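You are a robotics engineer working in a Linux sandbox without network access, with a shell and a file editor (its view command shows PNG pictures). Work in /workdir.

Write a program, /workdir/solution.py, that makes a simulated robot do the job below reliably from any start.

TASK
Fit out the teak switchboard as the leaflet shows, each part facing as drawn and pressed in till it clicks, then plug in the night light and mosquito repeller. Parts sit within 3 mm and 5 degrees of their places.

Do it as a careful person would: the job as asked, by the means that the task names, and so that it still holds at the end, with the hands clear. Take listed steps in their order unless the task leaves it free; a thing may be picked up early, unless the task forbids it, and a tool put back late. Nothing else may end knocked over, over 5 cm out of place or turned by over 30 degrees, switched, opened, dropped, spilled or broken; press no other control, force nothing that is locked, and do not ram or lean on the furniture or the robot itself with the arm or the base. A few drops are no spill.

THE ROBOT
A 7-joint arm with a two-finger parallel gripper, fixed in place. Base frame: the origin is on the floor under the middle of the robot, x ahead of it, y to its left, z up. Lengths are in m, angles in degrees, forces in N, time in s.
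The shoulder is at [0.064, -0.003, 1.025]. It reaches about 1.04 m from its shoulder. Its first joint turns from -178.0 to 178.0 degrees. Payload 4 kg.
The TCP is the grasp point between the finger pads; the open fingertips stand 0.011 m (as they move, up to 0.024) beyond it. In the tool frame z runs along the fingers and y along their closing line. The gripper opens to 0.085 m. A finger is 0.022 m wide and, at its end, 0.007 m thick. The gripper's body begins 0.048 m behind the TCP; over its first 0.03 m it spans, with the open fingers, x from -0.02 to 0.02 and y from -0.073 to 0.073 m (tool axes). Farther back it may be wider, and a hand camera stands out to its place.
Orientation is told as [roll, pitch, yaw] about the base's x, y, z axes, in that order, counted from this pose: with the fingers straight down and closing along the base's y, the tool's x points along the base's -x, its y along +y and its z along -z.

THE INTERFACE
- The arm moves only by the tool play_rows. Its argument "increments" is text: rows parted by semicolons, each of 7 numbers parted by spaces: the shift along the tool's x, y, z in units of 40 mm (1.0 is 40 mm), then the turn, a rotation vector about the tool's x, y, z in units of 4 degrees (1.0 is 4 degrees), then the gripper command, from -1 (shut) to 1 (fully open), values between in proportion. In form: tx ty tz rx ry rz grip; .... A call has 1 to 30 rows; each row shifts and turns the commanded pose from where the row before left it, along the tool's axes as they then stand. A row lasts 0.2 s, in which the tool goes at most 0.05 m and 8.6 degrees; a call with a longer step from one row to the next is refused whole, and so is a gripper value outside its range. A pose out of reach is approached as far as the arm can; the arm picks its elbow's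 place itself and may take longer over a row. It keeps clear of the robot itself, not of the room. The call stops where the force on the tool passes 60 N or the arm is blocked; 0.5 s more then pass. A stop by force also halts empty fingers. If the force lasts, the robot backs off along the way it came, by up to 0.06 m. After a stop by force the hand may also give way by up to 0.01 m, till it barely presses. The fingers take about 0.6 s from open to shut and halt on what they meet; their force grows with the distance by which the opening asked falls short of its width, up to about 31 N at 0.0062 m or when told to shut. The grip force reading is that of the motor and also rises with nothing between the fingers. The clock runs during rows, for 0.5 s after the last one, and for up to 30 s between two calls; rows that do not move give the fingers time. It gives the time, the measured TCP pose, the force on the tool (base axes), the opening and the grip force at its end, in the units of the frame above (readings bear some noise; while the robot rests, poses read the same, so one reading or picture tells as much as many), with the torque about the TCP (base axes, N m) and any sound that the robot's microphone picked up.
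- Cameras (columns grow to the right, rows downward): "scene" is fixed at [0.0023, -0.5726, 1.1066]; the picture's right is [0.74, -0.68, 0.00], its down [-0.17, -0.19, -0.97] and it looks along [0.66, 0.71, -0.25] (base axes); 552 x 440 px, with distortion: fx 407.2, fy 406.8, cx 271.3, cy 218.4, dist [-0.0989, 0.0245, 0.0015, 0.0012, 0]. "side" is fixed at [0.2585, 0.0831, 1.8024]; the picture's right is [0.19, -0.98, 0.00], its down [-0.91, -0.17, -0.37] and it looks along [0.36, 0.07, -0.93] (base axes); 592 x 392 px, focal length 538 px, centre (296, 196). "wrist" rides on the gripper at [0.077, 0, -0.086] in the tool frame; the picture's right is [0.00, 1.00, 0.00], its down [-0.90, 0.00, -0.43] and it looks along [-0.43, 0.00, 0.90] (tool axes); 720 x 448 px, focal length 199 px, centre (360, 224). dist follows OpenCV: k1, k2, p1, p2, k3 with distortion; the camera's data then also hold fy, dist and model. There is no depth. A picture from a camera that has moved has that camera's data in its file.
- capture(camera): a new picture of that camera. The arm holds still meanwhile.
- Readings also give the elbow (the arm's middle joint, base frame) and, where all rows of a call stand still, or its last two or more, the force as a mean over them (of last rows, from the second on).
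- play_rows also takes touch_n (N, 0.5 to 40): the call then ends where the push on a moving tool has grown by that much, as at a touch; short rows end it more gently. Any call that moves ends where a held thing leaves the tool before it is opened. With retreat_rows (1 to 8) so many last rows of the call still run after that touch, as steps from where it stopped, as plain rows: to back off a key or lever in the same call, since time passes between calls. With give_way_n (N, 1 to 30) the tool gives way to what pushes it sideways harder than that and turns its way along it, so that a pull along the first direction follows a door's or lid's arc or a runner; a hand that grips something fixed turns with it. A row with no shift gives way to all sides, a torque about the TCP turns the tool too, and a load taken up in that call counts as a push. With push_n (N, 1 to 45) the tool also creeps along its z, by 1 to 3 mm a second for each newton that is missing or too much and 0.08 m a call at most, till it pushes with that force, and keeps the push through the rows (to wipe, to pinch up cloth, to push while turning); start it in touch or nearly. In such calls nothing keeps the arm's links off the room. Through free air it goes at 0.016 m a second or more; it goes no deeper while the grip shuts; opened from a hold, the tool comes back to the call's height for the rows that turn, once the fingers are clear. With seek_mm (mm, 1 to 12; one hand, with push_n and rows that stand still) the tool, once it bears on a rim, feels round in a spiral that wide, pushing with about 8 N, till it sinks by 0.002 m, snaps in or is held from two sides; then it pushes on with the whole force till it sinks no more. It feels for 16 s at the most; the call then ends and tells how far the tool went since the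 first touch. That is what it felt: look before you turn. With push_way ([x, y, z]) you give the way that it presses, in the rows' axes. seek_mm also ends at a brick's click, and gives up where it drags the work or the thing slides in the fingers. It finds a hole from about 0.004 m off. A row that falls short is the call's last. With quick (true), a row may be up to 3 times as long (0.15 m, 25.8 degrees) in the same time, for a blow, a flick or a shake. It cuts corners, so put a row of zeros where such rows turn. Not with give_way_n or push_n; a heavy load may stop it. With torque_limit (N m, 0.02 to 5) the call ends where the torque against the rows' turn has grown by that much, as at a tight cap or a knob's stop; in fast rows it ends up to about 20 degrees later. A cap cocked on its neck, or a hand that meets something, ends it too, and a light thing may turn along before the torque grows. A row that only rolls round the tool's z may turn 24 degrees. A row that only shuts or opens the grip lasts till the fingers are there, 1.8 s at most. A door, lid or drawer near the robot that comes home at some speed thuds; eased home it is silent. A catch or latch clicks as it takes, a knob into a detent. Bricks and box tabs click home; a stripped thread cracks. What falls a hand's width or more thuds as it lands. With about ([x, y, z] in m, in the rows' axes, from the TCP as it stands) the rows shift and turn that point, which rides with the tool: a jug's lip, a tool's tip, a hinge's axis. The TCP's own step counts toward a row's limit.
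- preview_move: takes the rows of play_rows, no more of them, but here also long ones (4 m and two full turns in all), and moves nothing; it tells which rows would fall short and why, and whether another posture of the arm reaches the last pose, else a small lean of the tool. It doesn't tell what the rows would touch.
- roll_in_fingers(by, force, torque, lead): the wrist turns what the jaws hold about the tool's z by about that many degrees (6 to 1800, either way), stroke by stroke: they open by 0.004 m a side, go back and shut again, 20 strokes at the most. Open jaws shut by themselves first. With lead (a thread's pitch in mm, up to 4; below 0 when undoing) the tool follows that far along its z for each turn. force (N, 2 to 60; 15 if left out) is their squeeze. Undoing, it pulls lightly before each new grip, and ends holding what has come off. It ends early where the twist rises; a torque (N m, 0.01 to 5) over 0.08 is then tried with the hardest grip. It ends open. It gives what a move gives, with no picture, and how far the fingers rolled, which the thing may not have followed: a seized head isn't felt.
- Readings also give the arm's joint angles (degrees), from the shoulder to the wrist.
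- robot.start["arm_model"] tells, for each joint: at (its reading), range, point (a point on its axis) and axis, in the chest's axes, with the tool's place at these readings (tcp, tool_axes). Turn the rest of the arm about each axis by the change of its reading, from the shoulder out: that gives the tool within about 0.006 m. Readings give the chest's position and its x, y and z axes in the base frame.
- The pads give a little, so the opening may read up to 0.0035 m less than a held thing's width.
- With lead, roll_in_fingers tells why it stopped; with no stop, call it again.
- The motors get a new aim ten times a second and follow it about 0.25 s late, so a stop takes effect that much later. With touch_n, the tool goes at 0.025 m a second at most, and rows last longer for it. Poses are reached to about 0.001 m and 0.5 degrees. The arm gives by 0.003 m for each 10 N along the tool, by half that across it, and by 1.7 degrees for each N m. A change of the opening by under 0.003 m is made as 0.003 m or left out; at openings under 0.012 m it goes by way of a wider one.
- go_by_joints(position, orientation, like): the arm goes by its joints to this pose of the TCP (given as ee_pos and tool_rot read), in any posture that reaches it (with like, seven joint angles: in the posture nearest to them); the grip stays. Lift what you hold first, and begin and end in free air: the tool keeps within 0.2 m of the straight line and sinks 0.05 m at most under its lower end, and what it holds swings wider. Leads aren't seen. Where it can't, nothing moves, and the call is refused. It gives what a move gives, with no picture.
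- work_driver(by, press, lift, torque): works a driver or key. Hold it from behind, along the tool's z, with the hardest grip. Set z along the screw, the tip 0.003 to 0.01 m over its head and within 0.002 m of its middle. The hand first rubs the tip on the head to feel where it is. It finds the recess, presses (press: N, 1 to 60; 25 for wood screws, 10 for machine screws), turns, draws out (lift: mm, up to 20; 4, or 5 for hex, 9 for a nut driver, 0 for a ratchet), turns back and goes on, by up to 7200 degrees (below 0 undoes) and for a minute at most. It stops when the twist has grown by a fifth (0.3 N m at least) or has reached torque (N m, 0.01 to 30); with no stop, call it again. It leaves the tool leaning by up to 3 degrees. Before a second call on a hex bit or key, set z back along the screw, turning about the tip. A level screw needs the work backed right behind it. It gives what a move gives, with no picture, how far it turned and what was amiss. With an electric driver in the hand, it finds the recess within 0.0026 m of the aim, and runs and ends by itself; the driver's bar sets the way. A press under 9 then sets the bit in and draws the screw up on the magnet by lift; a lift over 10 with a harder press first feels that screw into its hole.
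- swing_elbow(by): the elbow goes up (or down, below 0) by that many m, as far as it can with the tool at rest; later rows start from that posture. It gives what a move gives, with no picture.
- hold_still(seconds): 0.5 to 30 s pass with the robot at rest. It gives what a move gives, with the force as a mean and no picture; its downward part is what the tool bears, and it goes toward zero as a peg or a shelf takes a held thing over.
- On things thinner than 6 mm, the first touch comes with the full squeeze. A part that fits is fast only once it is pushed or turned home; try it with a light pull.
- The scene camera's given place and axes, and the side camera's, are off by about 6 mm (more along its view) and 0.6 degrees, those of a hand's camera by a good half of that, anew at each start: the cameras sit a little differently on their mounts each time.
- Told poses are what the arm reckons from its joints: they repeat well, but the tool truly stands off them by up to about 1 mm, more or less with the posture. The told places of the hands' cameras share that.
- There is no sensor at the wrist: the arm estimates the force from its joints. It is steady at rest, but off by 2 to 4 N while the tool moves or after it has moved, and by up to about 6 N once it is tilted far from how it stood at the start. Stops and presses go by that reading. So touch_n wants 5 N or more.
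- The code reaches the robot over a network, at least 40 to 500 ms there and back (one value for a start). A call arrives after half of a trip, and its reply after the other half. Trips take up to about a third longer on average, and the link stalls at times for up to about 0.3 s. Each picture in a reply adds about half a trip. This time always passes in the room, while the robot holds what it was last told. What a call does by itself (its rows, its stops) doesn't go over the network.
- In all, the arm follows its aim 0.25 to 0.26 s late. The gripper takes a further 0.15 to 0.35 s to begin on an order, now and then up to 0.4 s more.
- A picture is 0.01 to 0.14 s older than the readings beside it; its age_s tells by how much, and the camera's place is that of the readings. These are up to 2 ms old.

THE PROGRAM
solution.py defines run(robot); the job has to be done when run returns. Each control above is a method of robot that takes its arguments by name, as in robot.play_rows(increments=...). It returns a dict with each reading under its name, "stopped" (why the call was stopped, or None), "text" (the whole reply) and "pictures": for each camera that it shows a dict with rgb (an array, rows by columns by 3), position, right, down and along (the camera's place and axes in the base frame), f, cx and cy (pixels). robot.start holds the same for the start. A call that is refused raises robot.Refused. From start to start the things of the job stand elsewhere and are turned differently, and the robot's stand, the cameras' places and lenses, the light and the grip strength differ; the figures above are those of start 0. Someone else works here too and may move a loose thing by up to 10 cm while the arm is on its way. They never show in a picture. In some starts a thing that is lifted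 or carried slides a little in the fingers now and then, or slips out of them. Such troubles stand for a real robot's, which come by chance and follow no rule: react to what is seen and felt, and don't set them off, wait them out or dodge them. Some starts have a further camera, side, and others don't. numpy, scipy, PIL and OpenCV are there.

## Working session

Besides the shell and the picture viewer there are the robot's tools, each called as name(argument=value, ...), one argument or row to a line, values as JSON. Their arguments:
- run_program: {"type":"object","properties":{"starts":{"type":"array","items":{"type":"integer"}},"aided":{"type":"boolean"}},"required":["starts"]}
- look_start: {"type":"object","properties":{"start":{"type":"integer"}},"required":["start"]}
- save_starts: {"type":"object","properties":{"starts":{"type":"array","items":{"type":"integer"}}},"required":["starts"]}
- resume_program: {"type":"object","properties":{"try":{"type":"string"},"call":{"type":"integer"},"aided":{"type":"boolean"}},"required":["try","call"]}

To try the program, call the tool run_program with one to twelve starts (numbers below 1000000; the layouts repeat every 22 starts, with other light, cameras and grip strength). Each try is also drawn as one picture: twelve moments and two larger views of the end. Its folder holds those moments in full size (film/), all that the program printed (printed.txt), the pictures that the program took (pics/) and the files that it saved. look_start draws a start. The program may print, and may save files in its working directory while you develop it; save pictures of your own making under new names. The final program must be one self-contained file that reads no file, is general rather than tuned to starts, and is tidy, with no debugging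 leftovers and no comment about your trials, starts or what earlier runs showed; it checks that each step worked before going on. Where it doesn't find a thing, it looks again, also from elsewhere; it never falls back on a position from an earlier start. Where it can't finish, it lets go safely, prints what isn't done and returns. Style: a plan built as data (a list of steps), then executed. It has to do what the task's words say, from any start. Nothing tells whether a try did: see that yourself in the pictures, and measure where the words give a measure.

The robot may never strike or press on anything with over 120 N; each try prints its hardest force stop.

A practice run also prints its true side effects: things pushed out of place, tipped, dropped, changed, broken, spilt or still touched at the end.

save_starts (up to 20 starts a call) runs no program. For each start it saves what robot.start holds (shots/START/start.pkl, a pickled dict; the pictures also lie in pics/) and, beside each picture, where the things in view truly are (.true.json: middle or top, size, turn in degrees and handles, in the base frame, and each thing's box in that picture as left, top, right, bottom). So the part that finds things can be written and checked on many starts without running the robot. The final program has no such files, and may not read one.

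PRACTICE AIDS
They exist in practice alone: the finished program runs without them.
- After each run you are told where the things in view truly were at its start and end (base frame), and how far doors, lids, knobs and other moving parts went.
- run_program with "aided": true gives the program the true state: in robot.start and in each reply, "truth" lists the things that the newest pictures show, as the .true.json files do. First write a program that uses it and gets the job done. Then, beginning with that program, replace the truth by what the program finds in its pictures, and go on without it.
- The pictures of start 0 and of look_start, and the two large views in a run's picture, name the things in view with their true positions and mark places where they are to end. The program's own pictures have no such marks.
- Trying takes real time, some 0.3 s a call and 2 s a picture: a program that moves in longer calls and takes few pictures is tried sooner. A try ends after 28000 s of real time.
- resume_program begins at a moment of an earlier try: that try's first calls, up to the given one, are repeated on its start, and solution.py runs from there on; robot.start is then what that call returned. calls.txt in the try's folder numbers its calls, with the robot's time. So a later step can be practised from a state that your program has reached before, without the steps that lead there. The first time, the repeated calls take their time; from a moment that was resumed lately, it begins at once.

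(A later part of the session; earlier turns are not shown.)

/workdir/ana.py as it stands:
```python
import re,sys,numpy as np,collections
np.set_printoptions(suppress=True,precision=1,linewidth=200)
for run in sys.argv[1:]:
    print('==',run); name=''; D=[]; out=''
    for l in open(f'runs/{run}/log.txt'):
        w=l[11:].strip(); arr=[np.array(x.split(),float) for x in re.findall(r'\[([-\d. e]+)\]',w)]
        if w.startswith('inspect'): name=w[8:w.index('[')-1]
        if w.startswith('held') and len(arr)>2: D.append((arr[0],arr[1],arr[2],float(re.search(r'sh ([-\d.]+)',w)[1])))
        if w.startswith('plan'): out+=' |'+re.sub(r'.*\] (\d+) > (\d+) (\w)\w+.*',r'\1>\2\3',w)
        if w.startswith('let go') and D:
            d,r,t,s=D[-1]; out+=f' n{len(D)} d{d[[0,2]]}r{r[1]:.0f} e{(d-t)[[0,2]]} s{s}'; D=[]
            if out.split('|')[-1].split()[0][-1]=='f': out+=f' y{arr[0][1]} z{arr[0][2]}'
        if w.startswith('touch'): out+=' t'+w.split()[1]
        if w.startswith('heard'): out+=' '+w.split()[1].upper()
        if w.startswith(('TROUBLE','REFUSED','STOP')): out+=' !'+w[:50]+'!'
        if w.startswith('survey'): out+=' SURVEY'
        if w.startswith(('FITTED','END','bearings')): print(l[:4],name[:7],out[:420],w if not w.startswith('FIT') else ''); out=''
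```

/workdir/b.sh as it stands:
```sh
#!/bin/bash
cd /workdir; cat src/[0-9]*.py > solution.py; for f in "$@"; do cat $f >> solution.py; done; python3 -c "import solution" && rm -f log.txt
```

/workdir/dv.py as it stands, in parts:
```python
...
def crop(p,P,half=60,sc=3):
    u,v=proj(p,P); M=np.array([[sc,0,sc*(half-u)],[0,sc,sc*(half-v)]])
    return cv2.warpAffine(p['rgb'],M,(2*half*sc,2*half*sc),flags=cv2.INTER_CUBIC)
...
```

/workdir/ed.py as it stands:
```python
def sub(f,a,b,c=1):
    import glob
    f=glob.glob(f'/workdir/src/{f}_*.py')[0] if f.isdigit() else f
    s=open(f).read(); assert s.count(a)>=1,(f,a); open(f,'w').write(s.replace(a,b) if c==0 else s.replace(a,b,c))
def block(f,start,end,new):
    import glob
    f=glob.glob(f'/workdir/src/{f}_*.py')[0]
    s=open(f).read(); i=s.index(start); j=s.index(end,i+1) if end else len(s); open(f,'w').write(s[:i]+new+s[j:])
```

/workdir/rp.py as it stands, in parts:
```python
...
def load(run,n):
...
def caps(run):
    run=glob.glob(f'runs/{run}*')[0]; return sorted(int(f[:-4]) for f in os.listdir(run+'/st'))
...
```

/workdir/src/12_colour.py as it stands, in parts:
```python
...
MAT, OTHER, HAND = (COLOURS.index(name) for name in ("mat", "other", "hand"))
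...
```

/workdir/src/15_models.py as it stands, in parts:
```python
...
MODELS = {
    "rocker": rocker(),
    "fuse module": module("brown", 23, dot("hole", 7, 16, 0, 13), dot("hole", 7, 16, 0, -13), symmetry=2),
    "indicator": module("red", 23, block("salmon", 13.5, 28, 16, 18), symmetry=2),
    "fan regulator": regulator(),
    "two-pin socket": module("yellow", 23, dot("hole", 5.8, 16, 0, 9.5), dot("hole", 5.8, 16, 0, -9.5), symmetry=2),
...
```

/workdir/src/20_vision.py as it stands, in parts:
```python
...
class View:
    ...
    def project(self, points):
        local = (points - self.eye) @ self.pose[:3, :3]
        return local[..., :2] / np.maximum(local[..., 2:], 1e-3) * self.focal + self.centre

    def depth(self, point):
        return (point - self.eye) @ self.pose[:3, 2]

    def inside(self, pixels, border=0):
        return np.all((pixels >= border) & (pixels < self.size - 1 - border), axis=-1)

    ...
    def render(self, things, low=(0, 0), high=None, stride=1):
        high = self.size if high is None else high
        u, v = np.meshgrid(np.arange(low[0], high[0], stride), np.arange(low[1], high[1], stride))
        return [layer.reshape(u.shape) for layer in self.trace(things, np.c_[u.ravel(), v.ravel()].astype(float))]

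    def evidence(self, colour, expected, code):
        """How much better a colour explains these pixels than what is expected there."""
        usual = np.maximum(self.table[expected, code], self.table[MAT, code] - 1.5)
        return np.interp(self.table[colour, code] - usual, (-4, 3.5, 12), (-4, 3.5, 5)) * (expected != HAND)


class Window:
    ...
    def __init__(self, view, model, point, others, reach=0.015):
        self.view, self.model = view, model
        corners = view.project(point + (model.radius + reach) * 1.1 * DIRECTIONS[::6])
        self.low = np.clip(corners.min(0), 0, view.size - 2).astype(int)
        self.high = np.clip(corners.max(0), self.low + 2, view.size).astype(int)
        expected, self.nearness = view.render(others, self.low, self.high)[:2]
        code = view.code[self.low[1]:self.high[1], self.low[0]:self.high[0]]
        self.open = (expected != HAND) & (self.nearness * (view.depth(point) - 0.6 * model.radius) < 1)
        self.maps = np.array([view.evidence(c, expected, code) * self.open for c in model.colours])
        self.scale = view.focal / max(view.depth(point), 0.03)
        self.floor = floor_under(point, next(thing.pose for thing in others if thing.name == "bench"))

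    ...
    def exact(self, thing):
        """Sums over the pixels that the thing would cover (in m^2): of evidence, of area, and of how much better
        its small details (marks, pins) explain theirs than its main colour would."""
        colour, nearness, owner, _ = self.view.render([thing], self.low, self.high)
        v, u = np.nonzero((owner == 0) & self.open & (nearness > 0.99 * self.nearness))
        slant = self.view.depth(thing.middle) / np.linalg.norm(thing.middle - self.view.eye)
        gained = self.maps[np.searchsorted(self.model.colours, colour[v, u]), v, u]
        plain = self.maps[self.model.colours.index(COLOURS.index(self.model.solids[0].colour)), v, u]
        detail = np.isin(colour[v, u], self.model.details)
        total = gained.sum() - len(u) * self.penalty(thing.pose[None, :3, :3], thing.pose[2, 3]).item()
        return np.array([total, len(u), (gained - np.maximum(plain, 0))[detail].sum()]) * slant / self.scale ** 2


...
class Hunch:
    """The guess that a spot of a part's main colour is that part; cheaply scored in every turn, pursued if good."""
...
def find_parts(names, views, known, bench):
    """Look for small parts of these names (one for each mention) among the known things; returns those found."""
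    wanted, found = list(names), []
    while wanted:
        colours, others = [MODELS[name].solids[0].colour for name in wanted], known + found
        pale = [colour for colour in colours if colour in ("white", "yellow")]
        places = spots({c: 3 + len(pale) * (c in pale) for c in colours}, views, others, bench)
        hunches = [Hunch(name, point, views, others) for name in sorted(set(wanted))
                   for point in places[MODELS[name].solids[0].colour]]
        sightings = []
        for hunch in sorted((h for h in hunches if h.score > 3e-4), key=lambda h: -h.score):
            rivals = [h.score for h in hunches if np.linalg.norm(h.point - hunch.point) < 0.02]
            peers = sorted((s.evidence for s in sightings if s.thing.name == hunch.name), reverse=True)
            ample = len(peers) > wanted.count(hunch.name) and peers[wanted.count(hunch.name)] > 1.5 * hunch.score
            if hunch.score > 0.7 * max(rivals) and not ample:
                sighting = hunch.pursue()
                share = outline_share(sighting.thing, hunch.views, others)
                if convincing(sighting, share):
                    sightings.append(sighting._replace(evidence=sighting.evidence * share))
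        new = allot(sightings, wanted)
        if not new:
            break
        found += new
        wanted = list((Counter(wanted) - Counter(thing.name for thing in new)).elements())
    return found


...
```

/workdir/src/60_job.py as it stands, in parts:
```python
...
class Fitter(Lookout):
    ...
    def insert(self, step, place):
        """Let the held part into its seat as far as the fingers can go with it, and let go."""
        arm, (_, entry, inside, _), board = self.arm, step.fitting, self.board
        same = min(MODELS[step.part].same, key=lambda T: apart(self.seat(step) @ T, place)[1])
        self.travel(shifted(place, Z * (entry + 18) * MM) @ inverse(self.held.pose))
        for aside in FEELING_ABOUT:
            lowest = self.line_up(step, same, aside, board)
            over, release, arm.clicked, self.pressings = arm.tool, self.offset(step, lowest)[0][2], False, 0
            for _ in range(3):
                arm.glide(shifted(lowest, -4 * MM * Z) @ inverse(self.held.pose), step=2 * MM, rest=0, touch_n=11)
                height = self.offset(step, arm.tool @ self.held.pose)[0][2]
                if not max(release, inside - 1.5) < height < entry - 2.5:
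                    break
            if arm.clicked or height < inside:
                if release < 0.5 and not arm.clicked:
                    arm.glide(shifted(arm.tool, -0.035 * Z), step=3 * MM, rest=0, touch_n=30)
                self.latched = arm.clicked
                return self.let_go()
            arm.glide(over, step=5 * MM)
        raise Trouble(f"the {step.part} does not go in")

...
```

```bash
cd /workdir && export OMP_NUM_THREADS=1 OPENBLAS_NUM_THREADS=1 && python3 - <<'E'
from ed import *
sub('20','''        expected, self.nearness = view.render(others, self.low, self.high)[:2]
        code = view.code[self.low[1]:self.high[1], self.low[0]:self.high[0]]
        self.open = (expected != HAND) & (self.nearness * (view.depth(point) - 0.6 * model.radius) < 1)
        self.maps = np.array([view.evidence(c, expected, code) * self.open for c in model.colours])
''','''        expected, nearness = view.render(others, self.low, self.high)[:2]
        code = view.code[self.low[1]:self.high[1], self.low[0]:self.high[0]]
        self.nearness = nearness.astype(np.float16)
        self.open = (expected != HAND) & (nearness * (view.depth(point) - 0.6 * model.radius) < 1)
        self.maps = np.array([view.evidence(c, expected, code) * self.open for c in model.colours], np.float16)
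''')
sub('20','''        gained = self.maps[np.searchsorted(self.model.colours, colour[v, u]), v, u]
''','''        gained = self.maps[np.searchsorted(self.model.colours, colour[v, u]), v, u].astype(float)
''')
sub('20','''        hunches = [Hunch(name, point, views, others) for name in sorted(set(wanted))
                   for point in places[MODELS[name].solids[0].colour]]
        sightings = []
        for hunch in sorted((h for h in hunches if h.score > 3e-4), key=lambda h: -h.score):
''','''        hunches = (Hunch(name, point, views, others) for name in sorted(set(wanted))
                   for point in places[MODELS[name].solids[0].colour])
        hunches, sightings = sorted((h for h in hunches if h.score > 3e-4), key=lambda h: -h.score), []
        for hunch in hunches:
''')
E
sed -i 's/^pstats.*//' t50.py; python3 t50.py 024_start114 | cut -c1-150; python3 ana.py 024_start114 | cut -c1-260
```

```text
import peak 139 now 128
views 15 peak 225 now 225
frame peak 251 now 251 7.346595945
parts 14 peak 339 now 318 33.190675823
grasps peak 339 now 329 39.283612774999995
== 024_start114
  40   t0.4 bearings [ 2.7 -4.4  2.7  0.  -0.5 -0.1] [667.2  90.3 790.1]  bench [ 0.  -0.1  0.3  0.   0.  -0. ] 14
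 106 rocker  |2>4s n1 d[-0.5  0.2]r7 e[-1.1  1.1] s0.85 |49>40f n4 d[-0.2 -0.1]r-0 e[0.  0.7] s0.93 y-0.1 z7.9 SNAP t0.1 
 178 rocker  |12>14s n1 d[-0.1 -0.1]r-0 e[0.4 1.6] s1.06 |59>30f !REFUSED go_by_joints it found no way there; nothin! !REFUSED go_by_joints it found no way there; nothin! n4 d[0.5 0.4]r-0 e[-0.6  1.1] s0.97 y0.2 z6.9 SNAP !STOP play_rows stopped in row 1: the 
 234 rocker  |14>14s n1 d[-1.   0.4]r6 e[-1.2  0.9] s0.93 |59>30f n2 d[0.2 0.2]r-0 e[0.4 0.5] s0.86 y-0.2 z7.7 SNAP t0.5 
 280 rocker  |39>50f n4 d[-0.5  0.1]r-4 e[-0.9  0.5] s0.9 y0.3 z12.0 SNAP t-0.3 
 319 fuse mo  |34>50f n2 d[-0.5 -0.4]r-0 e[-0.8  0.7] s0.8 y-0.2 z6.5 SNAP t-0.1 
 372 indicat  |36>50s n1 d[-1.5  2. ]r2 e[-0.9  3.2] s0.82 |1>0f SNAP n2 d[-0.4 -0.2]r0 e[-0.4  1. ] s0.93 y0.1 z-0.6 
 405 fan reg  |0>0f SNAP n2 d[-0.1 -0.2]r-0 e[0.3 0.8] s1.03 y-0.0 z-0.1 
 441 two-pin  |42>40f n2 d[0.4 0.2]r0 e[-0.4  0. ] s0.87 y-0.3 z9.0 SNAP t0.3 
 469 three-p  |1>0f SNAP n2 d[0.4 0.2]r-0 e[0.3 0.6] s1.04 y0.1 z0.0 
 520 cover f  |0>0f SNAP n4 d[-0.  -0.4]r-0 e[-0.6  0.9] s0.79 y0.6 z-3.2 t1.3 t-1.4 t-0.2 
 549 regulat  |1>0f SNAP n2 d[-0.2  1. ]r0 e[-0.7  2.7] s0.67 y0.3 z8.8 
 619 fuse ca  |12>13s n1 d[-0.4 -0.3]r0 e[-0.3  0.9] s1.02 |62>40f n3 d[-0.3 -0.2]r0 e[-0.3 -0.1] s0.98 y0.8 z22.8 SNAP t0.2 
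 683 night l  |1>0f n2 d[-0.3 -0.2]r-0 e[-0.9  0.6] s0.84 y0.6 z20.5 !TROUBLE the night light may not be home! |1>0f SNAP n4 d[-0.1  0. ]r0 e[-0.5  0.4] s0.85 y0.8 z15.5 
 723 mosquit  |60>30f !REFUSED go_by_joints it found no way there; nothin! n2 d[-0.3 -0.2]r-0 e[-0.7  1. ] s0.98 y0.4 z17.6 SNAP t0.1 
 725 mosquit  END real 1957 cpu 223 pics 155
```

```bash
cd /workdir && awk '$1>=620 && $1<=684' runs/024_start114/log.txt | cut -c1-190 | grep -v "board True"; awk '$1>=634 && $1<=650' runs/024_start114/calls.txt | cut -c1-230; grep -A1 -B3 "STOP" runs/024_start114/log.txt | cut -c1-250
```

```text
 629  1545     lead inf share 0.73
 629  1545 inspect night light [246.  42.  -9.] moved [0.7 0.8] ERR [ 0.7 -0.3 -0.8] tilt 0.7/0 yaw 90.4/-90.0 True
 629  1545 plan 0.3 w 40 c 0.1 y [ 0. -1.  0.] 1 > 0 final [0. 0. 0.] ptilt 0
 638  1569 picked 40.0 refit [-0.   0.  -0.1  0.   0.2  0.1] short [-0.1  0.  -0.9]
 642  1577     held d [-0.2 -0.2 -0. ] [ 0.1  0.4 -0.5] true d [ 0.4  0.1 -0.7] sh 0.82 ERR [ 0.4  0.6 -0.6] tilt 0.4/1 yaw -89.7/90.0
 645  1583     held d [-0.3 -0.2 -0.2] [-0.2 -0.2 -0.5] true d [ 0.6 -0.2 -0.8] sh 0.84 ERR [-0.   0.8 -0.6] tilt 0.7/1 yaw -89.7/90.0
 645  1583       off [0. 0. 1.] 0.0
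 646  1587       off [0.2 0.6 4.5] 0.2
 648  1591 let go [52.2  0.6 20.5  0.1  0.2  0.1] False
 648  1591 TROUBLE the night light may not be home
 659  1613     lead inf share 0.81
 659  1613 inspect night light [52.  1. 40.] moved [  0.6 180. ] ERR [ 0.   0.5 -0.1] tilt 0.6/0 yaw 90.4/90.0 True
 659  1613       off [-0.1  0.1  4.6] 0.6
 659  1613 plan 0.3 w 40 c 0.1 y [ 0. -1.  0.] 1 > 0 final [0. 0. 0.] ptilt 0
 667  1634 picked 40.0 refit [-0.1 -0.   0.  -0.   0.1  0.1] short [ 0.3  0.  -0.2]
 669  1640     held d [-0.2 -0.2 -0.2] [-0.  -0.5 -0.6] true d [ 0.7  0.3 -1.2] sh 0.83 ERR [ 0.5  0.8 -1. ] tilt 0.5/1 yaw -89.0/-90.0
 672  1646     held d [-1.1 -0.2  0.9] [-0.   1.5 -0.1] true d [-0.2 -0.2 -0.6] sh 0.83 ERR [ 0.1  0.8 -1.6] tilt 2.2/0 yaw -90.4/-91.0
 674  1650     held d [-0.1 -0.2  0. ] [-0.2  0.2 -0.8] true d [ 0.4 -0.1 -1. ] sh 0.87 ERR [ 0.1  0.6 -1. ] tilt 1.4/2 yaw -89.3/-90.0
 678  1660     held d [-0.1 -0.2  0. ] [ 0.   0.1 -0.5] true d [ 0.4 -0.1 -0.4] sh 0.85 ERR [ 0.1  0.5 -0.4] tilt 0.4/1 yaw -90.0/-91.0
 678  1660       off [ 0. -0.  0.] 0.0
 679  1664       off [0.3 0.8 4.7] 0.4
 680  1667   heard snap
 682  1670 let go [52.2  0.8 15.5 -0.1 -0.1 -0.1] True
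 682  1670       off [ 0.2  0.8 -0.5] 0.2
 683  1670 FITTED night light ERR [ 0.   0.5 -0.7] tilt 0.0/0 yaw -89.8/-91.0 real 1891 cpu 218 pics 148
634 1564.6 s play_rows
635 1566.5 s play_rows
636 1568.8 s play_rows
637 1569.9 s play_rows
638 1576.1 s play_rows
639 1577.4 s play_rows
640 1577.7 s capture
641 1580.7 s play_rows
642 1583.4 s play_rows
643 1583.7 s capture
644 1587.4 s play_rows
645 1589.3 s play_rows
646 1591.3 s play_rows
647 1592.9 s play_rows
648 1594.2 s play_rows
649 1599.3 s play_rows
650 1600.9 s play_rows
 166   401       off [-1.2  0.2  6.9] 0.3
 168   405 let go [-51.2   0.2   6.9  -0.    0.3  -0. ] False
 176   423   heard snap
 177   424   STOP play_rows stopped in row 1: the held thing left the tool; the commanded pose is now the measured one [-1.0, -0.7, -2.4]
 177   424 touch 0.8
```

```bash
cd /workdir && python3 - <<'E'
from ed import *
sub('60','''                if release < 0.5 and not arm.clicked:''','''                if not arm.clicked and (release < 0.5 or not step.presses):''')
E
rm -rf runs/024_start1{10,11,15,19,20,21,24,25,28,29,31}; ./b.sh dev_log.py
```

```text
(no output)
```

run_program(
  starts=[132,133,137,141,142,143,146,147],
  aided=true,
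)

```text
start 132: the program ran to its end; ended at 2220 s after 882 calls; force stops 0; side effects: none; picture: runs/025_start132/film.png
truly, at the start (base frame, m): rocker module middle [0.577, 0.415, 0.767], turned -90.0 degrees; rocker module middle [0.629, 0.472, 0.758], turned 129.0 degrees; rocker module middle [0.529, -0.127, 0.758], turned -148.0 degrees; rocker module middle [0.692, -0.165, 0.758], turned 134.0 degrees; fuse module middle [0.698, 0.397, 0.758], turned -46.0 degrees; indicator module middle [0.668, 0.344, 0.758], turned 64.0 degrees; fan regulator module middle [0.568, 0.505, 0.77], turned -96.0 degrees; two-pin module middle [0.633, -0.077, 0.758], turned 7.0 degrees; three-pin module middle [0.482, -0.02, 0.757], turned 102.0 degrees; cover frame middle [0.587, 0.14, 0.761], turned -90.0 degrees; porcelain fuse carrier middle [0.739, 0.52, 0.758], turned 1.0 degrees; regulator cap middle [0.597, -0.285, 0.756], turned -176.0 degrees; night light middle [0.759, -0.105, 0.782], turned -90.0 degrees; mosquito repeller middle [0.826, -0.269, 0.767], turned 14.0 degrees; teak switch case middle [0.717, 0.14, 0.769], turned -90.0 degrees; switchboard work board middle [0.697, 0.14, 0.749], turned -90.0 degrees
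truly, at the end (base frame, m): rocker module middle [0.718, 0.19, 0.791], turned -90.0 degrees; rocker module middle [0.718, 0.062, 0.791], turned -90.0 degrees; rocker module middle [0.718, 0.216, 0.791], turned -90.0 degrees; rocker module middle [0.718, 0.114, 0.791], turned -90.0 degrees; fuse module middle [0.718, 0.268, 0.789], turned -90.0 degrees; indicator module middle [0.718, 0.242, 0.79], turned -90.0 degrees; fan regulator module middle [0.718, 0.152, 0.795], turned -90.0 degrees; two-pin module middle [0.718, 0.088, 0.789], turned -90.0 degrees; three-pin module middle [0.718, 0.024, 0.789], turned -90.0 degrees; cover frame middle [0.718, 0.14, 0.797], turned 90.0 degrees; porcelain fuse carrier middle [0.718, 0.268, 0.812], turned -90.0 degrees; regulator cap middle [0.718, 0.152, 0.816], turned 115.0 degrees; night light middle [0.718, 0.088, 0.826], turned -90.0 degrees; mosquito repeller middle [0.718, 0.024, 0.818], turned -90.0 degrees; teak switch case middle [0.718, 0.14, 0.769], turned -90.0 degrees; switchboard work board middle [0.697, 0.14, 0.749], turned -90.0 degrees
rocker: the rocker is not where it was
fuse carrier: the fuse carrier has shifted too far in the fingers
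fuse carrier: the fuse carrier has shifted too far in the fingers

start 133: the program ran to its end; ended at 1900 s after 764 calls; force stops 0; side effects: none; picture: runs/025_start133/film.png
truly, at the start (base frame, m): rocker module middle [0.513, 0.546, 0.758], turned -69.0 degrees; rocker module middle [0.61, 0.465, 0.758], turned 123.0 degrees; rocker module middle [0.655, -0.082, 0.758], turned 7.0 degrees; rocker module middle [0.516, -0.261, 0.754], turned -86.0 degrees; fuse module middle [0.598, 0.401, 0.758], turned 59.0 degrees; indicator module middle [0.768, 0.277, 0.758], turned 73.0 degrees; fan regulator module middle [0.636, 0.562, 0.77], turned -87.0 degrees; two-pin module middle [0.661, -0.024, 0.758], turned -8.0 degrees; three-pin module middle [0.596, -0.042, 0.765], turned -94.0 degrees; cover frame middle [0.537, 0.19, 0.761], turned -90.0 degrees; porcelain fuse carrier middle [0.704, 0.402, 0.758], turned 90.0 degrees; regulator cap middle [0.553, -0.143, 0.756], turned -156.0 degrees; night light middle [0.445, 0.034, 0.749], turned 156.0 degrees; mosquito repeller middle [0.658, -0.185, 0.767], turned -73.0 degrees
truly, at the end (base frame, m): rocker module middle [0.667, 0.24, 0.791], turned -90.0 degrees; rocker module middle [0.667, 0.266, 0.791], turned -90.0 degrees; rocker module middle [0.667, 0.164, 0.791], turned -90.0 degrees; rocker module middle [0.667, 0.112, 0.791], turned -89.0 degrees; fuse module middle [0.667, 0.318, 0.789], turned -90.0 degrees; indicator module middle [0.667, 0.292, 0.79], turned 89.0 degrees; fan regulator module middle [0.667, 0.202, 0.794], turned -90.0 degrees; two-pin module middle [0.667, 0.138, 0.789], turned -90.0 degrees; three-pin module middle [0.667, 0.074, 0.789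], turned -90.0 degrees; cover frame middle [0.667, 0.19, 0.797], turned 90.0 degrees; porcelain fuse carrier middle [0.668, 0.318, 0.812], turned -90.0 degrees; regulator cap middle [0.667, 0.202, 0.816], turned 121.0 degrees; night light middle [0.667, 0.138, 0.826], turned -90.0 degrees; mosquito repeller middle [0.667, 0.074, 0.819], turned -90.0 degrees; teak switch case middle [0.667, 0.19, 0.769], turned -90.0 degrees; switchboard work board middle [0.647, 0.19, 0.749], turned -90.0 degrees

start 137: the program ran to its end; ended at 1831 s after 792 calls; force stops 0; side effects: none; picture: runs/025_start137/film.png
truly, at the start (base frame, m): rocker module middle [0.692, 0.284, 0.758], turned 157.0 degrees; rocker module middle [0.638, 0.435, 0.758], turned -140.0 degrees; rocker module middle [0.5, -0.214, 0.754], turned -172.0 degrees; rocker module middle [0.704, -0.296, 0.758], turned -112.0 degrees; fuse module middle [0.832, 0.041, 0.758], turned 29.0 degrees; indicator module middle [0.587, 0.283, 0.758], turned -180.0 degrees; fan regulator module middle [0.567, 0.406, 0.77], turned -40.0 degrees; two-pin module middle [0.508, -0.137, 0.753], turned 163.0 degrees; three-pin module middle [0.667, -0.195, 0.765], turned -90.0 degrees; cover frame middle [0.587, 0.04, 0.761], turned -90.0 degrees; porcelain fuse carrier middle [0.749, 0.387, 0.758], turned 139.0 degrees; regulator cap middle [0.682, -0.366, 0.756], turned 103.0 degrees; night light middle [0.759, -0.205, 0.782], turned -90.0 degrees; mosquito repeller middle [0.802, -0.368, 0.767], turned 125.0 degrees
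truly, at the end (base frame, m): rocker module middle [0.718, 0.09, 0.791], turned -90.0 degrees; rocker module middle [0.718, 0.116, 0.791], turned -90.0 degrees; rocker module middle [0.717, -0.038, 0.791], turned -91.0 degrees; rocker module middle [0.718, 0.014, 0.791], turned -91.0 degrees; fuse module middle [0.718, 0.168, 0.789], turned 90.0 degrees; indicator module middle [0.718, 0.142, 0.79], turned -90.0 degrees; fan regulator module middle [0.718, 0.052, 0.794], turned -91.0 degrees; two-pin module middle [0.718, -0.012, 0.789], turned 89.0 degrees; three-pin module middle [0.718, -0.076, 0.789], turned -90.0 degrees; cover frame middle [0.718, 0.04, 0.797], turned 90.0 degrees; porcelain fuse carrier middle [0.718, 0.168, 0.812], turned -90.0 degrees; regulator cap middle [0.718, 0.052, 0.816], turned 40.0 degrees; night light middle [0.718, -0.012, 0.826], turned -91.0 degrees; mosquito repeller middle [0.718, -0.076, 0.818], turned -90.0 degrees; teak switch case middle [0.718, 0.04, 0.769], turned -90.0 degrees; switchboard work board middle [0.697, 0.04, 0.749], turned -90.0 degrees

start 141: the program ran to its end; ended at 1635 s after 642 calls; force stops 0; side effects: none; picture: runs/025_start141/film.png
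truly, at the start (base frame, m): rocker module middle [0.527, 0.315, 0.767], turned -90.0 degrees; rocker module middle [0.66, 0.431, 0.758], turned 82.0 degrees; rocker module middle [0.527, -0.235, 0.767], turned -90.0 degrees; rocker module middle [0.628, -0.327, 0.758], turned 152.0 degrees; fuse module middle [0.512, 0.436, 0.758], turned 82.0 degrees; indicator module middle [0.767, 0.11, 0.758], turned -33.0 degrees; fan regulator module middle [0.558, 0.375, 0.77], turned 26.0 degrees; two-pin module middle [0.457, -0.153, 0.751], turned 177.0 degrees; three-pin module middle [0.59, -0.173, 0.765], turned -47.0 degrees; cover frame middle [0.537, 0.04, 0.761], turned -90.0 degrees; porcelain fuse carrier middle [0.738, 0.348, 0.758], turned 76.0 degrees; regulator cap middle [0.484, -0.294, 0.756], turned -173.0 degrees; night light middle [0.709, -0.205, 0.782], turned -90.0 degrees; mosquito repeller middle [0.736, -0.373, 0.767], turned 132.0 degrees
truly, at the end (base frame, m): rocker module middle [0.667, 0.014, 0.791], turned -90.0 degrees; rocker module middle [0.667, -0.038, 0.791], turned -90.0 degrees; rocker module middle [0.667, 0.09, 0.791], turned -90.0 degrees; rocker module middle [0.667, 0.116, 0.791], turned -89.0 degrees; fuse module middle [0.667, 0.168, 0.789], turned -90.0 degrees; indicator module middle [0.667, 0.142, 0.79], turned -90.0 degrees; fan regulator module middle [0.667, 0.052, 0.795], turned -90.0 degrees; two-pin module middle [0.667, -0.012, 0.789], turned 90.0 degrees; three-pin module middle [0.667, -0.076, 0.789], turned -89.0 degrees; cover frame middle [0.667, 0.04, 0.797], turned 90.0 degrees; porcelain fuse carrier middle [0.667, 0.168, 0.812], turned -90.0 degrees; regulator cap middle [0.667, 0.052, 0.816],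 turned 127.0 degrees; night light middle [0.668, -0.012, 0.826], turned 90.0 degrees; mosquito repeller middle [0.667, -0.076, 0.818], turned -89.0 degrees; teak switch case middle [0.667, 0.04, 0.769], turned -90.0 degrees; switchboard work board middle [0.647, 0.04, 0.749], turned -90.0 degrees

start 142: the program ran to its end; ended at 1578 s after 683 calls; force stops 0; side effects: none; picture: runs/025_start142/film.png
truly, at the start (base frame, m): rocker module middle [0.469, 0.473, 0.758], turned 150.0 degrees; rocker module middle [0.554, 0.443, 0.758], turned -152.0 degrees; rocker module middle [0.397, -0.034, 0.754], turned -177.0 degrees; rocker module middle [0.482, -0.31, 0.758], turned 37.0 degrees; fuse module middle [0.558, 0.381, 0.758], turned -82.0 degrees; indicator module middle [0.507, 0.321, 0.758], turned 79.0 degrees; fan regulator module middle [0.597, 0.303, 0.77], turned -93.0 degrees; two-pin module middle [0.447, -0.175, 0.758], turned 59.0 degrees; three-pin module middle [0.519, -0.152, 0.765], turned -94.0 degrees; cover frame middle [0.487, 0.09, 0.761], turned -90.0 degrees; porcelain fuse carrier middle [0.618, 0.437, 0.758], turned -110.0 degrees; regulator cap middle [0.558, -0.321, 0.756], turned 110.0 degrees; night light middle [0.659, -0.155, 0.782], turned -90.0 degrees; mosquito repeller middle [0.739, -0.258, 0.767], turned 54.0 degrees; teak switch case middle [0.617, 0.09, 0.769], turned -90.0 degrees; switchboard work board middle [0.597, 0.09, 0.749], turned -90.0 degrees
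truly, at the end (base frame, m): rocker module middle [0.617, 0.064, 0.791], turned -90.0 degrees; rocker module middle [0.617, 0.14, 0.791], turned -90.0 degrees; rocker module middle [0.617, 0.012, 0.791], turned -90.0 degrees; rocker module middle [0.617, 0.166, 0.791], turned -90.0 degrees; fuse module middle [0.617, 0.218, 0.789], turned -90.0 degrees; indicator module middle [0.617, 0.192, 0.79], turned -90.0 degrees; fan regulator module middle [0.617, 0.102, 0.795], turned -90.0 degrees; two-pin module middle [0.617, 0.038, 0.789], turned -90.0 degrees; three-pin module middle [0.617, -0.026, 0.789], turned -90.0 degrees; cover frame middle [0.617, 0.09, 0.797], turned 90.0 degrees; porcelain fuse carrier middle [0.617, 0.218, 0.812], turned -90.0 degrees; regulator cap middle [0.617, 0.102, 0.816], turned 57.0 degrees; night light middle [0.617, 0.038, 0.826], turned 90.0 degrees; mosquito repeller middle [0.617, -0.026, 0.818], turned -90.0 degrees; teak switch case middle [0.617, 0.09, 0.769], turned -90.0 degrees; switchboard work board middle [0.597, 0.09, 0.749], turned -90.0 degrees

start 143: the program ran to its end; ended at 1948 s after 712 calls; force stops 0; side effects: none; picture: runs/025_start143/film.png
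truly, at the start (base frame, m): rocker module middle [0.501, 0.53, 0.758], turned -79.0 degrees; rocker module middle [0.581, 0.391, 0.758], turned -148.0 degrees; rocker module middle [0.477, -0.135, 0.767], turned -90.0 degrees; rocker module middle [0.412, 0.117, 0.754], turned -166.0 degrees; fuse module middle [0.726, 0.177, 0.758], turned -64.0 degrees; indicator module middle [0.477, 0.355, 0.766], turned -90.0 degrees; fan regulator module middle [0.486, 0.465, 0.77], turned -90.0 degrees; two-pin module middle [0.477, -0.075, 0.765], turned -90.0 degrees; three-pin module middle [0.549, -0.11, 0.765], turned 80.0 degrees; cover frame middle [0.487, 0.14, 0.761], turned -90.0 degrees; porcelain fuse carrier middle [0.625, 0.545, 0.758], turned 44.0 degrees; regulator cap middle [0.482, -0.26, 0.756], turned -177.0 degrees; night light middle [0.659, -0.105, 0.782], turned -90.0 degrees; mosquito repeller middle [0.622, -0.337, 0.756], turned -91.0 degrees; teak switch case middle [0.617, 0.14, 0.769], turned -90.0 degrees; switchboard work board middle [0.597, 0.14, 0.749], turned -90.0 degrees
truly, at the end (base frame, m): rocker module middle [0.617, 0.19, 0.791], turned -90.0 degrees; rocker module middle [0.617, 0.216, 0.791], turned -90.0 degrees; rocker module middle [0.617, 0.062, 0.791], turned -90.0 degrees; rocker module middle [0.617, 0.114, 0.791], turned -90.0 degrees; fuse module middle [0.617, 0.268, 0.789], turned -90.0 degrees; indicator module middle [0.617, 0.242, 0.79], turned -90.0 degrees; fan regulator module middle [0.617, 0.152, 0.795], turned -90.0 degrees; two-pin module middle [0.617, 0.088, 0.789], turned 90.0 degrees; three-pin module middle [0.617, 0.024, 0.789], turned -90.0 degrees; cover frame middle [0.617, 0.14, 0.797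], turned 90.0 degrees; porcelain fuse carrier middle [0.618, 0.268, 0.812], turned -90.0 degrees; regulator cap middle [0.617, 0.152, 0.816], turned 117.0 degrees; night light middle [0.618, 0.088, 0.826], turned -90.0 degrees; mosquito repeller middle [0.617, 0.024, 0.818], turned -91.0 degrees; teak switch case middle [0.617, 0.14, 0.769], turned -90.0 degrees; switchboard work board middle [0.597, 0.14, 0.749], turned -90.0 degrees
rocker: the three-pin socket is not where it was

start 146: the program ran to its end; ended at 1778 s after 685 calls; force stops 0; side effects: none; picture: runs/025_start146/film.png
truly, at the start (base frame, m): rocker module middle [0.476, 0.343, 0.758], turned -20.0 degrees; rocker module middle [0.567, 0.47, 0.767], turned 0.0 degrees; rocker module middle [0.429, -0.133, 0.758], turned 158.0 degrees; rocker module middle [0.463, -0.293, 0.758], turned 156.0 degrees; fuse module middle [0.532, 0.537, 0.758], turned 162.0 degrees; indicator module middle [0.74, 0.127, 0.758], turned 41.0 degrees; fan regulator module middle [0.475, 0.438, 0.77], turned -153.0 degrees; two-pin module middle [0.429, -0.073, 0.758], turned -94.0 degrees; three-pin module middle [0.567, -0.095, 0.765], turned -90.0 degrees; cover frame middle [0.487, 0.14, 0.761], turned -90.0 degrees; porcelain fuse carrier middle [0.626, 0.485, 0.758], turned 14.0 degrees; regulator cap middle [0.564, -0.263, 0.756], turned 21.0 degrees; night light middle [0.659, -0.105, 0.782], turned -90.0 degrees; mosquito repeller middle [0.743, -0.188, 0.767], turned -86.0 degrees; teak switch case middle [0.617, 0.14, 0.769], turned -90.0 degrees; switchboard work board middle [0.597, 0.14, 0.749], turned -90.0 degrees
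truly, at the end (base frame, m): rocker module middle [0.617, 0.19, 0.791], turned -91.0 degrees; rocker module middle [0.617, 0.062, 0.791], turned -90.0 degrees; rocker module middle [0.617, 0.114, 0.791], turned -90.0 degrees; rocker module middle [0.617, 0.216, 0.791], turned -90.0 degrees; fuse module middle [0.617, 0.268, 0.789], turned -90.0 degrees; indicator module middle [0.617, 0.242, 0.79], turned 90.0 degrees; fan regulator module middle [0.617, 0.152, 0.794], turned -90.0 degrees; two-pin module middle [0.617, 0.088, 0.789], turned 90.0 degrees; three-pin module middle [0.617, 0.024, 0.789], turned -90.0 degrees; cover frame middle [0.617, 0.14, 0.797], turned 90.0 degrees; porcelain fuse carrier middle [0.618, 0.268, 0.812], turned -90.0 degrees; regulator cap middle [0.617, 0.152, 0.816], turned -42.0 degrees; night light middle [0.618, 0.088, 0.826], turned -90.0 degrees; mosquito repeller middle [0.617, 0.024, 0.818], turned -90.0 degrees; teak switch case middle [0.617, 0.14, 0.769], turned -90.0 degrees; switchboard work board middle [0.597, 0.14, 0.749], turned -90.0 degrees

start 147: the program ran to its end; ended at 1937 s after 851 calls; force stops 0; side effects: none; picture: runs/025_start147/film.png
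truly, at the start (base frame, m): rocker module middle [0.46, 0.455, 0.758], turned 115.0 degrees; rocker module middle [0.567, 0.52, 0.767], turned 0.0 degrees; rocker module middle [0.665, 0.003, 0.758], turned -72.0 degrees; rocker module middle [0.529, -0.19, 0.758], turned -82.0 degrees; fuse module middle [0.58, 0.46, 0.758], turned 120.0 degrees; indicator module middle [0.506, 0.392, 0.758], turned -156.0 degrees; fan regulator module middle [0.509, 0.549, 0.77], turned -125.0 degrees; two-pin module middle [0.408, 0.002, 0.752], turned 180.0 degrees; three-pin module middle [0.508, -0.067, 0.765], turned -84.0 degrees; cover frame middle [0.487, 0.19, 0.761], turned -90.0 degrees; porcelain fuse carrier middle [0.745, 0.35, 0.758], turned -58.0 degrees; regulator cap middle [0.553, -0.243, 0.756], turned 108.0 degrees; night light middle [0.659, -0.055, 0.782], turned -90.0 degrees; mosquito repeller middle [0.708, -0.136, 0.767], turned -24.0 degrees; teak switch case middle [0.617, 0.19, 0.769], turned -90.0 degrees; switchboard work board middle [0.597, 0.19, 0.749], turned -90.0 degrees
truly, at the end (base frame, m): rocker module middle [0.617, 0.24, 0.791], turned -89.0 degrees; rocker module middle [0.617, 0.164, 0.791], turned -90.0 degrees; rocker module middle [0.617, 0.112, 0.791], turned -89.0 degrees; rocker module middle [0.617, 0.266, 0.791], turned -89.0 degrees; fuse module middle [0.617, 0.318, 0.789], turned -89.0 degrees; indicator module middle [0.617, 0.292, 0.79], turned -90.0 degrees; fan regulator module middle [0.617, 0.202, 0.795], turned -90.0 degrees; two-pin module middle [0.617, 0.138, 0.789], turned -90.0 degrees; three-pin module middle [0.617, 0.074, 0.789], turned -90.0 degrees; cover frame middle [0.617, 0.19, 0.797], turned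 90.0 degrees; porcelain fuse carrier middle [0.745, 0.35, 0.758], turned -58.0 degrees; regulator cap middle [0.617, 0.202, 0.816], turned 36.0 degrees; night light middle [0.659, -0.055, 0.782], turned -90.0 degrees; mosquito repeller middle [0.709, -0.136, 0.767], turned -22.0 degrees; washing basket middle [0.67, 0.805, 0.78], turned 0.0 degrees; green school t-shirt middle [0.673, 0.811, 0.769], its own corners (two of the hem, then the upper outer ends) [[0.686, 0.778, 0.745], [0.69, 0.804, 0.74], [0.758, 0.869, 0.74], [0.571, 0.784, 0.74]], the middle of its top edge [0.655, 0.855, 0.741], 22% lying open
rocker: the three-pin socket is not where it was
fuse carrier: the fuse carrier is nowhere to be seen
fuse carrier: the fuse carrier is nowhere to be seen
fuse carrier: the fuse carrier is nowhere to be seen
fuse carrier: the fuse carrier is nowhere to be seen
fuse carrier: the fuse carrier is nowhere to be seen
fuse carrier: the fuse carrier is nowhere to be seen
fuse carrier: the fuse carrier is not where it was
fuse carrier: the fuse carrier is nowhere to be seen
fuse carrier: the fuse carrier is nowhere to be seen
fuse carrier: the fuse carrier is nowhere to be seen
fuse carrier: the fuse carrier is nowhere to be seen
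fuse carrier: the fuse carrier is nowhere to be seen
fuse carrier: the fuse carrier is nowhere to be seen
fuse carrier: the fuse carrier is nowhere to be seen
Stopped: the fuse carrier could not be fitted. Not done: fuse carrier, night light, mosquito repeller.
```

```bash
cd /workdir && export OMP_NUM_THREADS=1 OPENBLAS_NUM_THREADS=1; grep -n "bearings\|survey\|TROUBLE\|inspect fuse c\|lead" runs/025_start147/log.txt | sed -n '1,2p;18,80p' | cut -c1-150 | grep -v "lead .* share 0\.[6-9]" | head -30; cat > t51.py <<'E'
from rp import *
run=sys.argv[1]; P=np.array(eval(sys.argv[2])); lo,hi=int(sys.argv[3]),int(sys.argv[4])
tiles=[]
for n in [c for c in caps(run) if lo<=c<=hi]:
    L,v=load(run,n); p=v.project(P)
    if v.inside(p,10) and v.depth(P)>0:
        r=int(0.06*v.focal/v.depth(P))+4; im=Image.fromarray(v.rgb.astype('uint8')).crop((int(p[0])-r,int(p[1])-r,int(p[0])+r,int(p[1])+r)).resize((260,260),Image.BICUBIC)
        a=np.array(im); cv2.putText(a,f'{n} {np.linalg.norm(v.eye-P)*1e3:.0f}',(3,14),0,0.5,(0,255,0),1); tiles.append(a)
tiles=tiles[:15]; tiles+=[tiles[0]*0]*(-len(tiles)%5)
Image.fromarray(np.vstack([np.hstack(tiles[i:i+5]) for i in range(0,len(tiles),5)])).save('v/a.png')
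E
python3 t51.py 025_start147 "[0.745,0.35,0.758]" 0 45
```

```text
4:  41    89 bearings [-0.4 -0.5 -0.4  0.1 -0.   0. ] [618.  190.1 791.4]  bench [1.  0.2 0.6 0.  0.  0.1] 13
209: 573  1294 survey {'afresh': False} 2 3
210: 573  1294 TROUBLE the fuse carrier is nowhere to be seen
212: 593  1331 survey {'afresh': False} 2 3
213: 593  1331 TROUBLE the fuse carrier is nowhere to be seen
215: 613  1367 survey {'afresh': False} 2 3
216: 613  1367 TROUBLE the fuse carrier is nowhere to be seen
218: 633  1406 survey {'afresh': True} 2 3
219: 633  1406 TROUBLE the fuse carrier is nowhere to be seen
221: 654  1451 survey {'afresh': True} 2 3
222: 654  1451 TROUBLE the fuse carrier is nowhere to be seen
224: 674  1498 survey {'afresh': True} 2 3
225: 674  1498 TROUBLE the fuse carrier is nowhere to be seen
227: 694  1546 survey {'afresh': True} 3 3
228: 705  1582     lead 0.0 share None
229: 705  1582 TROUBLE the fuse carrier is not where it was
231: 726  1624 survey {'afresh': True} 2 3
232: 726  1624 TROUBLE the fuse carrier is nowhere to be seen
234: 747  1673 survey {'afresh': True} 2 3
235: 747  1673 TROUBLE the fuse carrier is nowhere to be seen
237: 768  1721 survey {'afresh': True} 2 3
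238: 768  1721 TROUBLE the fuse carrier is nowhere to be seen
240: 788  1771 survey {'afresh': True} 2 3
241: 788  1771 TROUBLE the fuse carrier is nowhere to be seen
243: 808  1822 survey {'afresh': True} 2 3
244: 808  1822 TROUBLE the fuse carrier is nowhere to be seen
246: 829  1875 survey {'afresh': True} 1 3
247: 829  1875 TROUBLE the fuse carrier is nowhere to be seen
249: 850  1927 survey {'afresh': True} 2 3
250: 850  1927 TROUBLE the fuse carrier is nowhere to be seen
```

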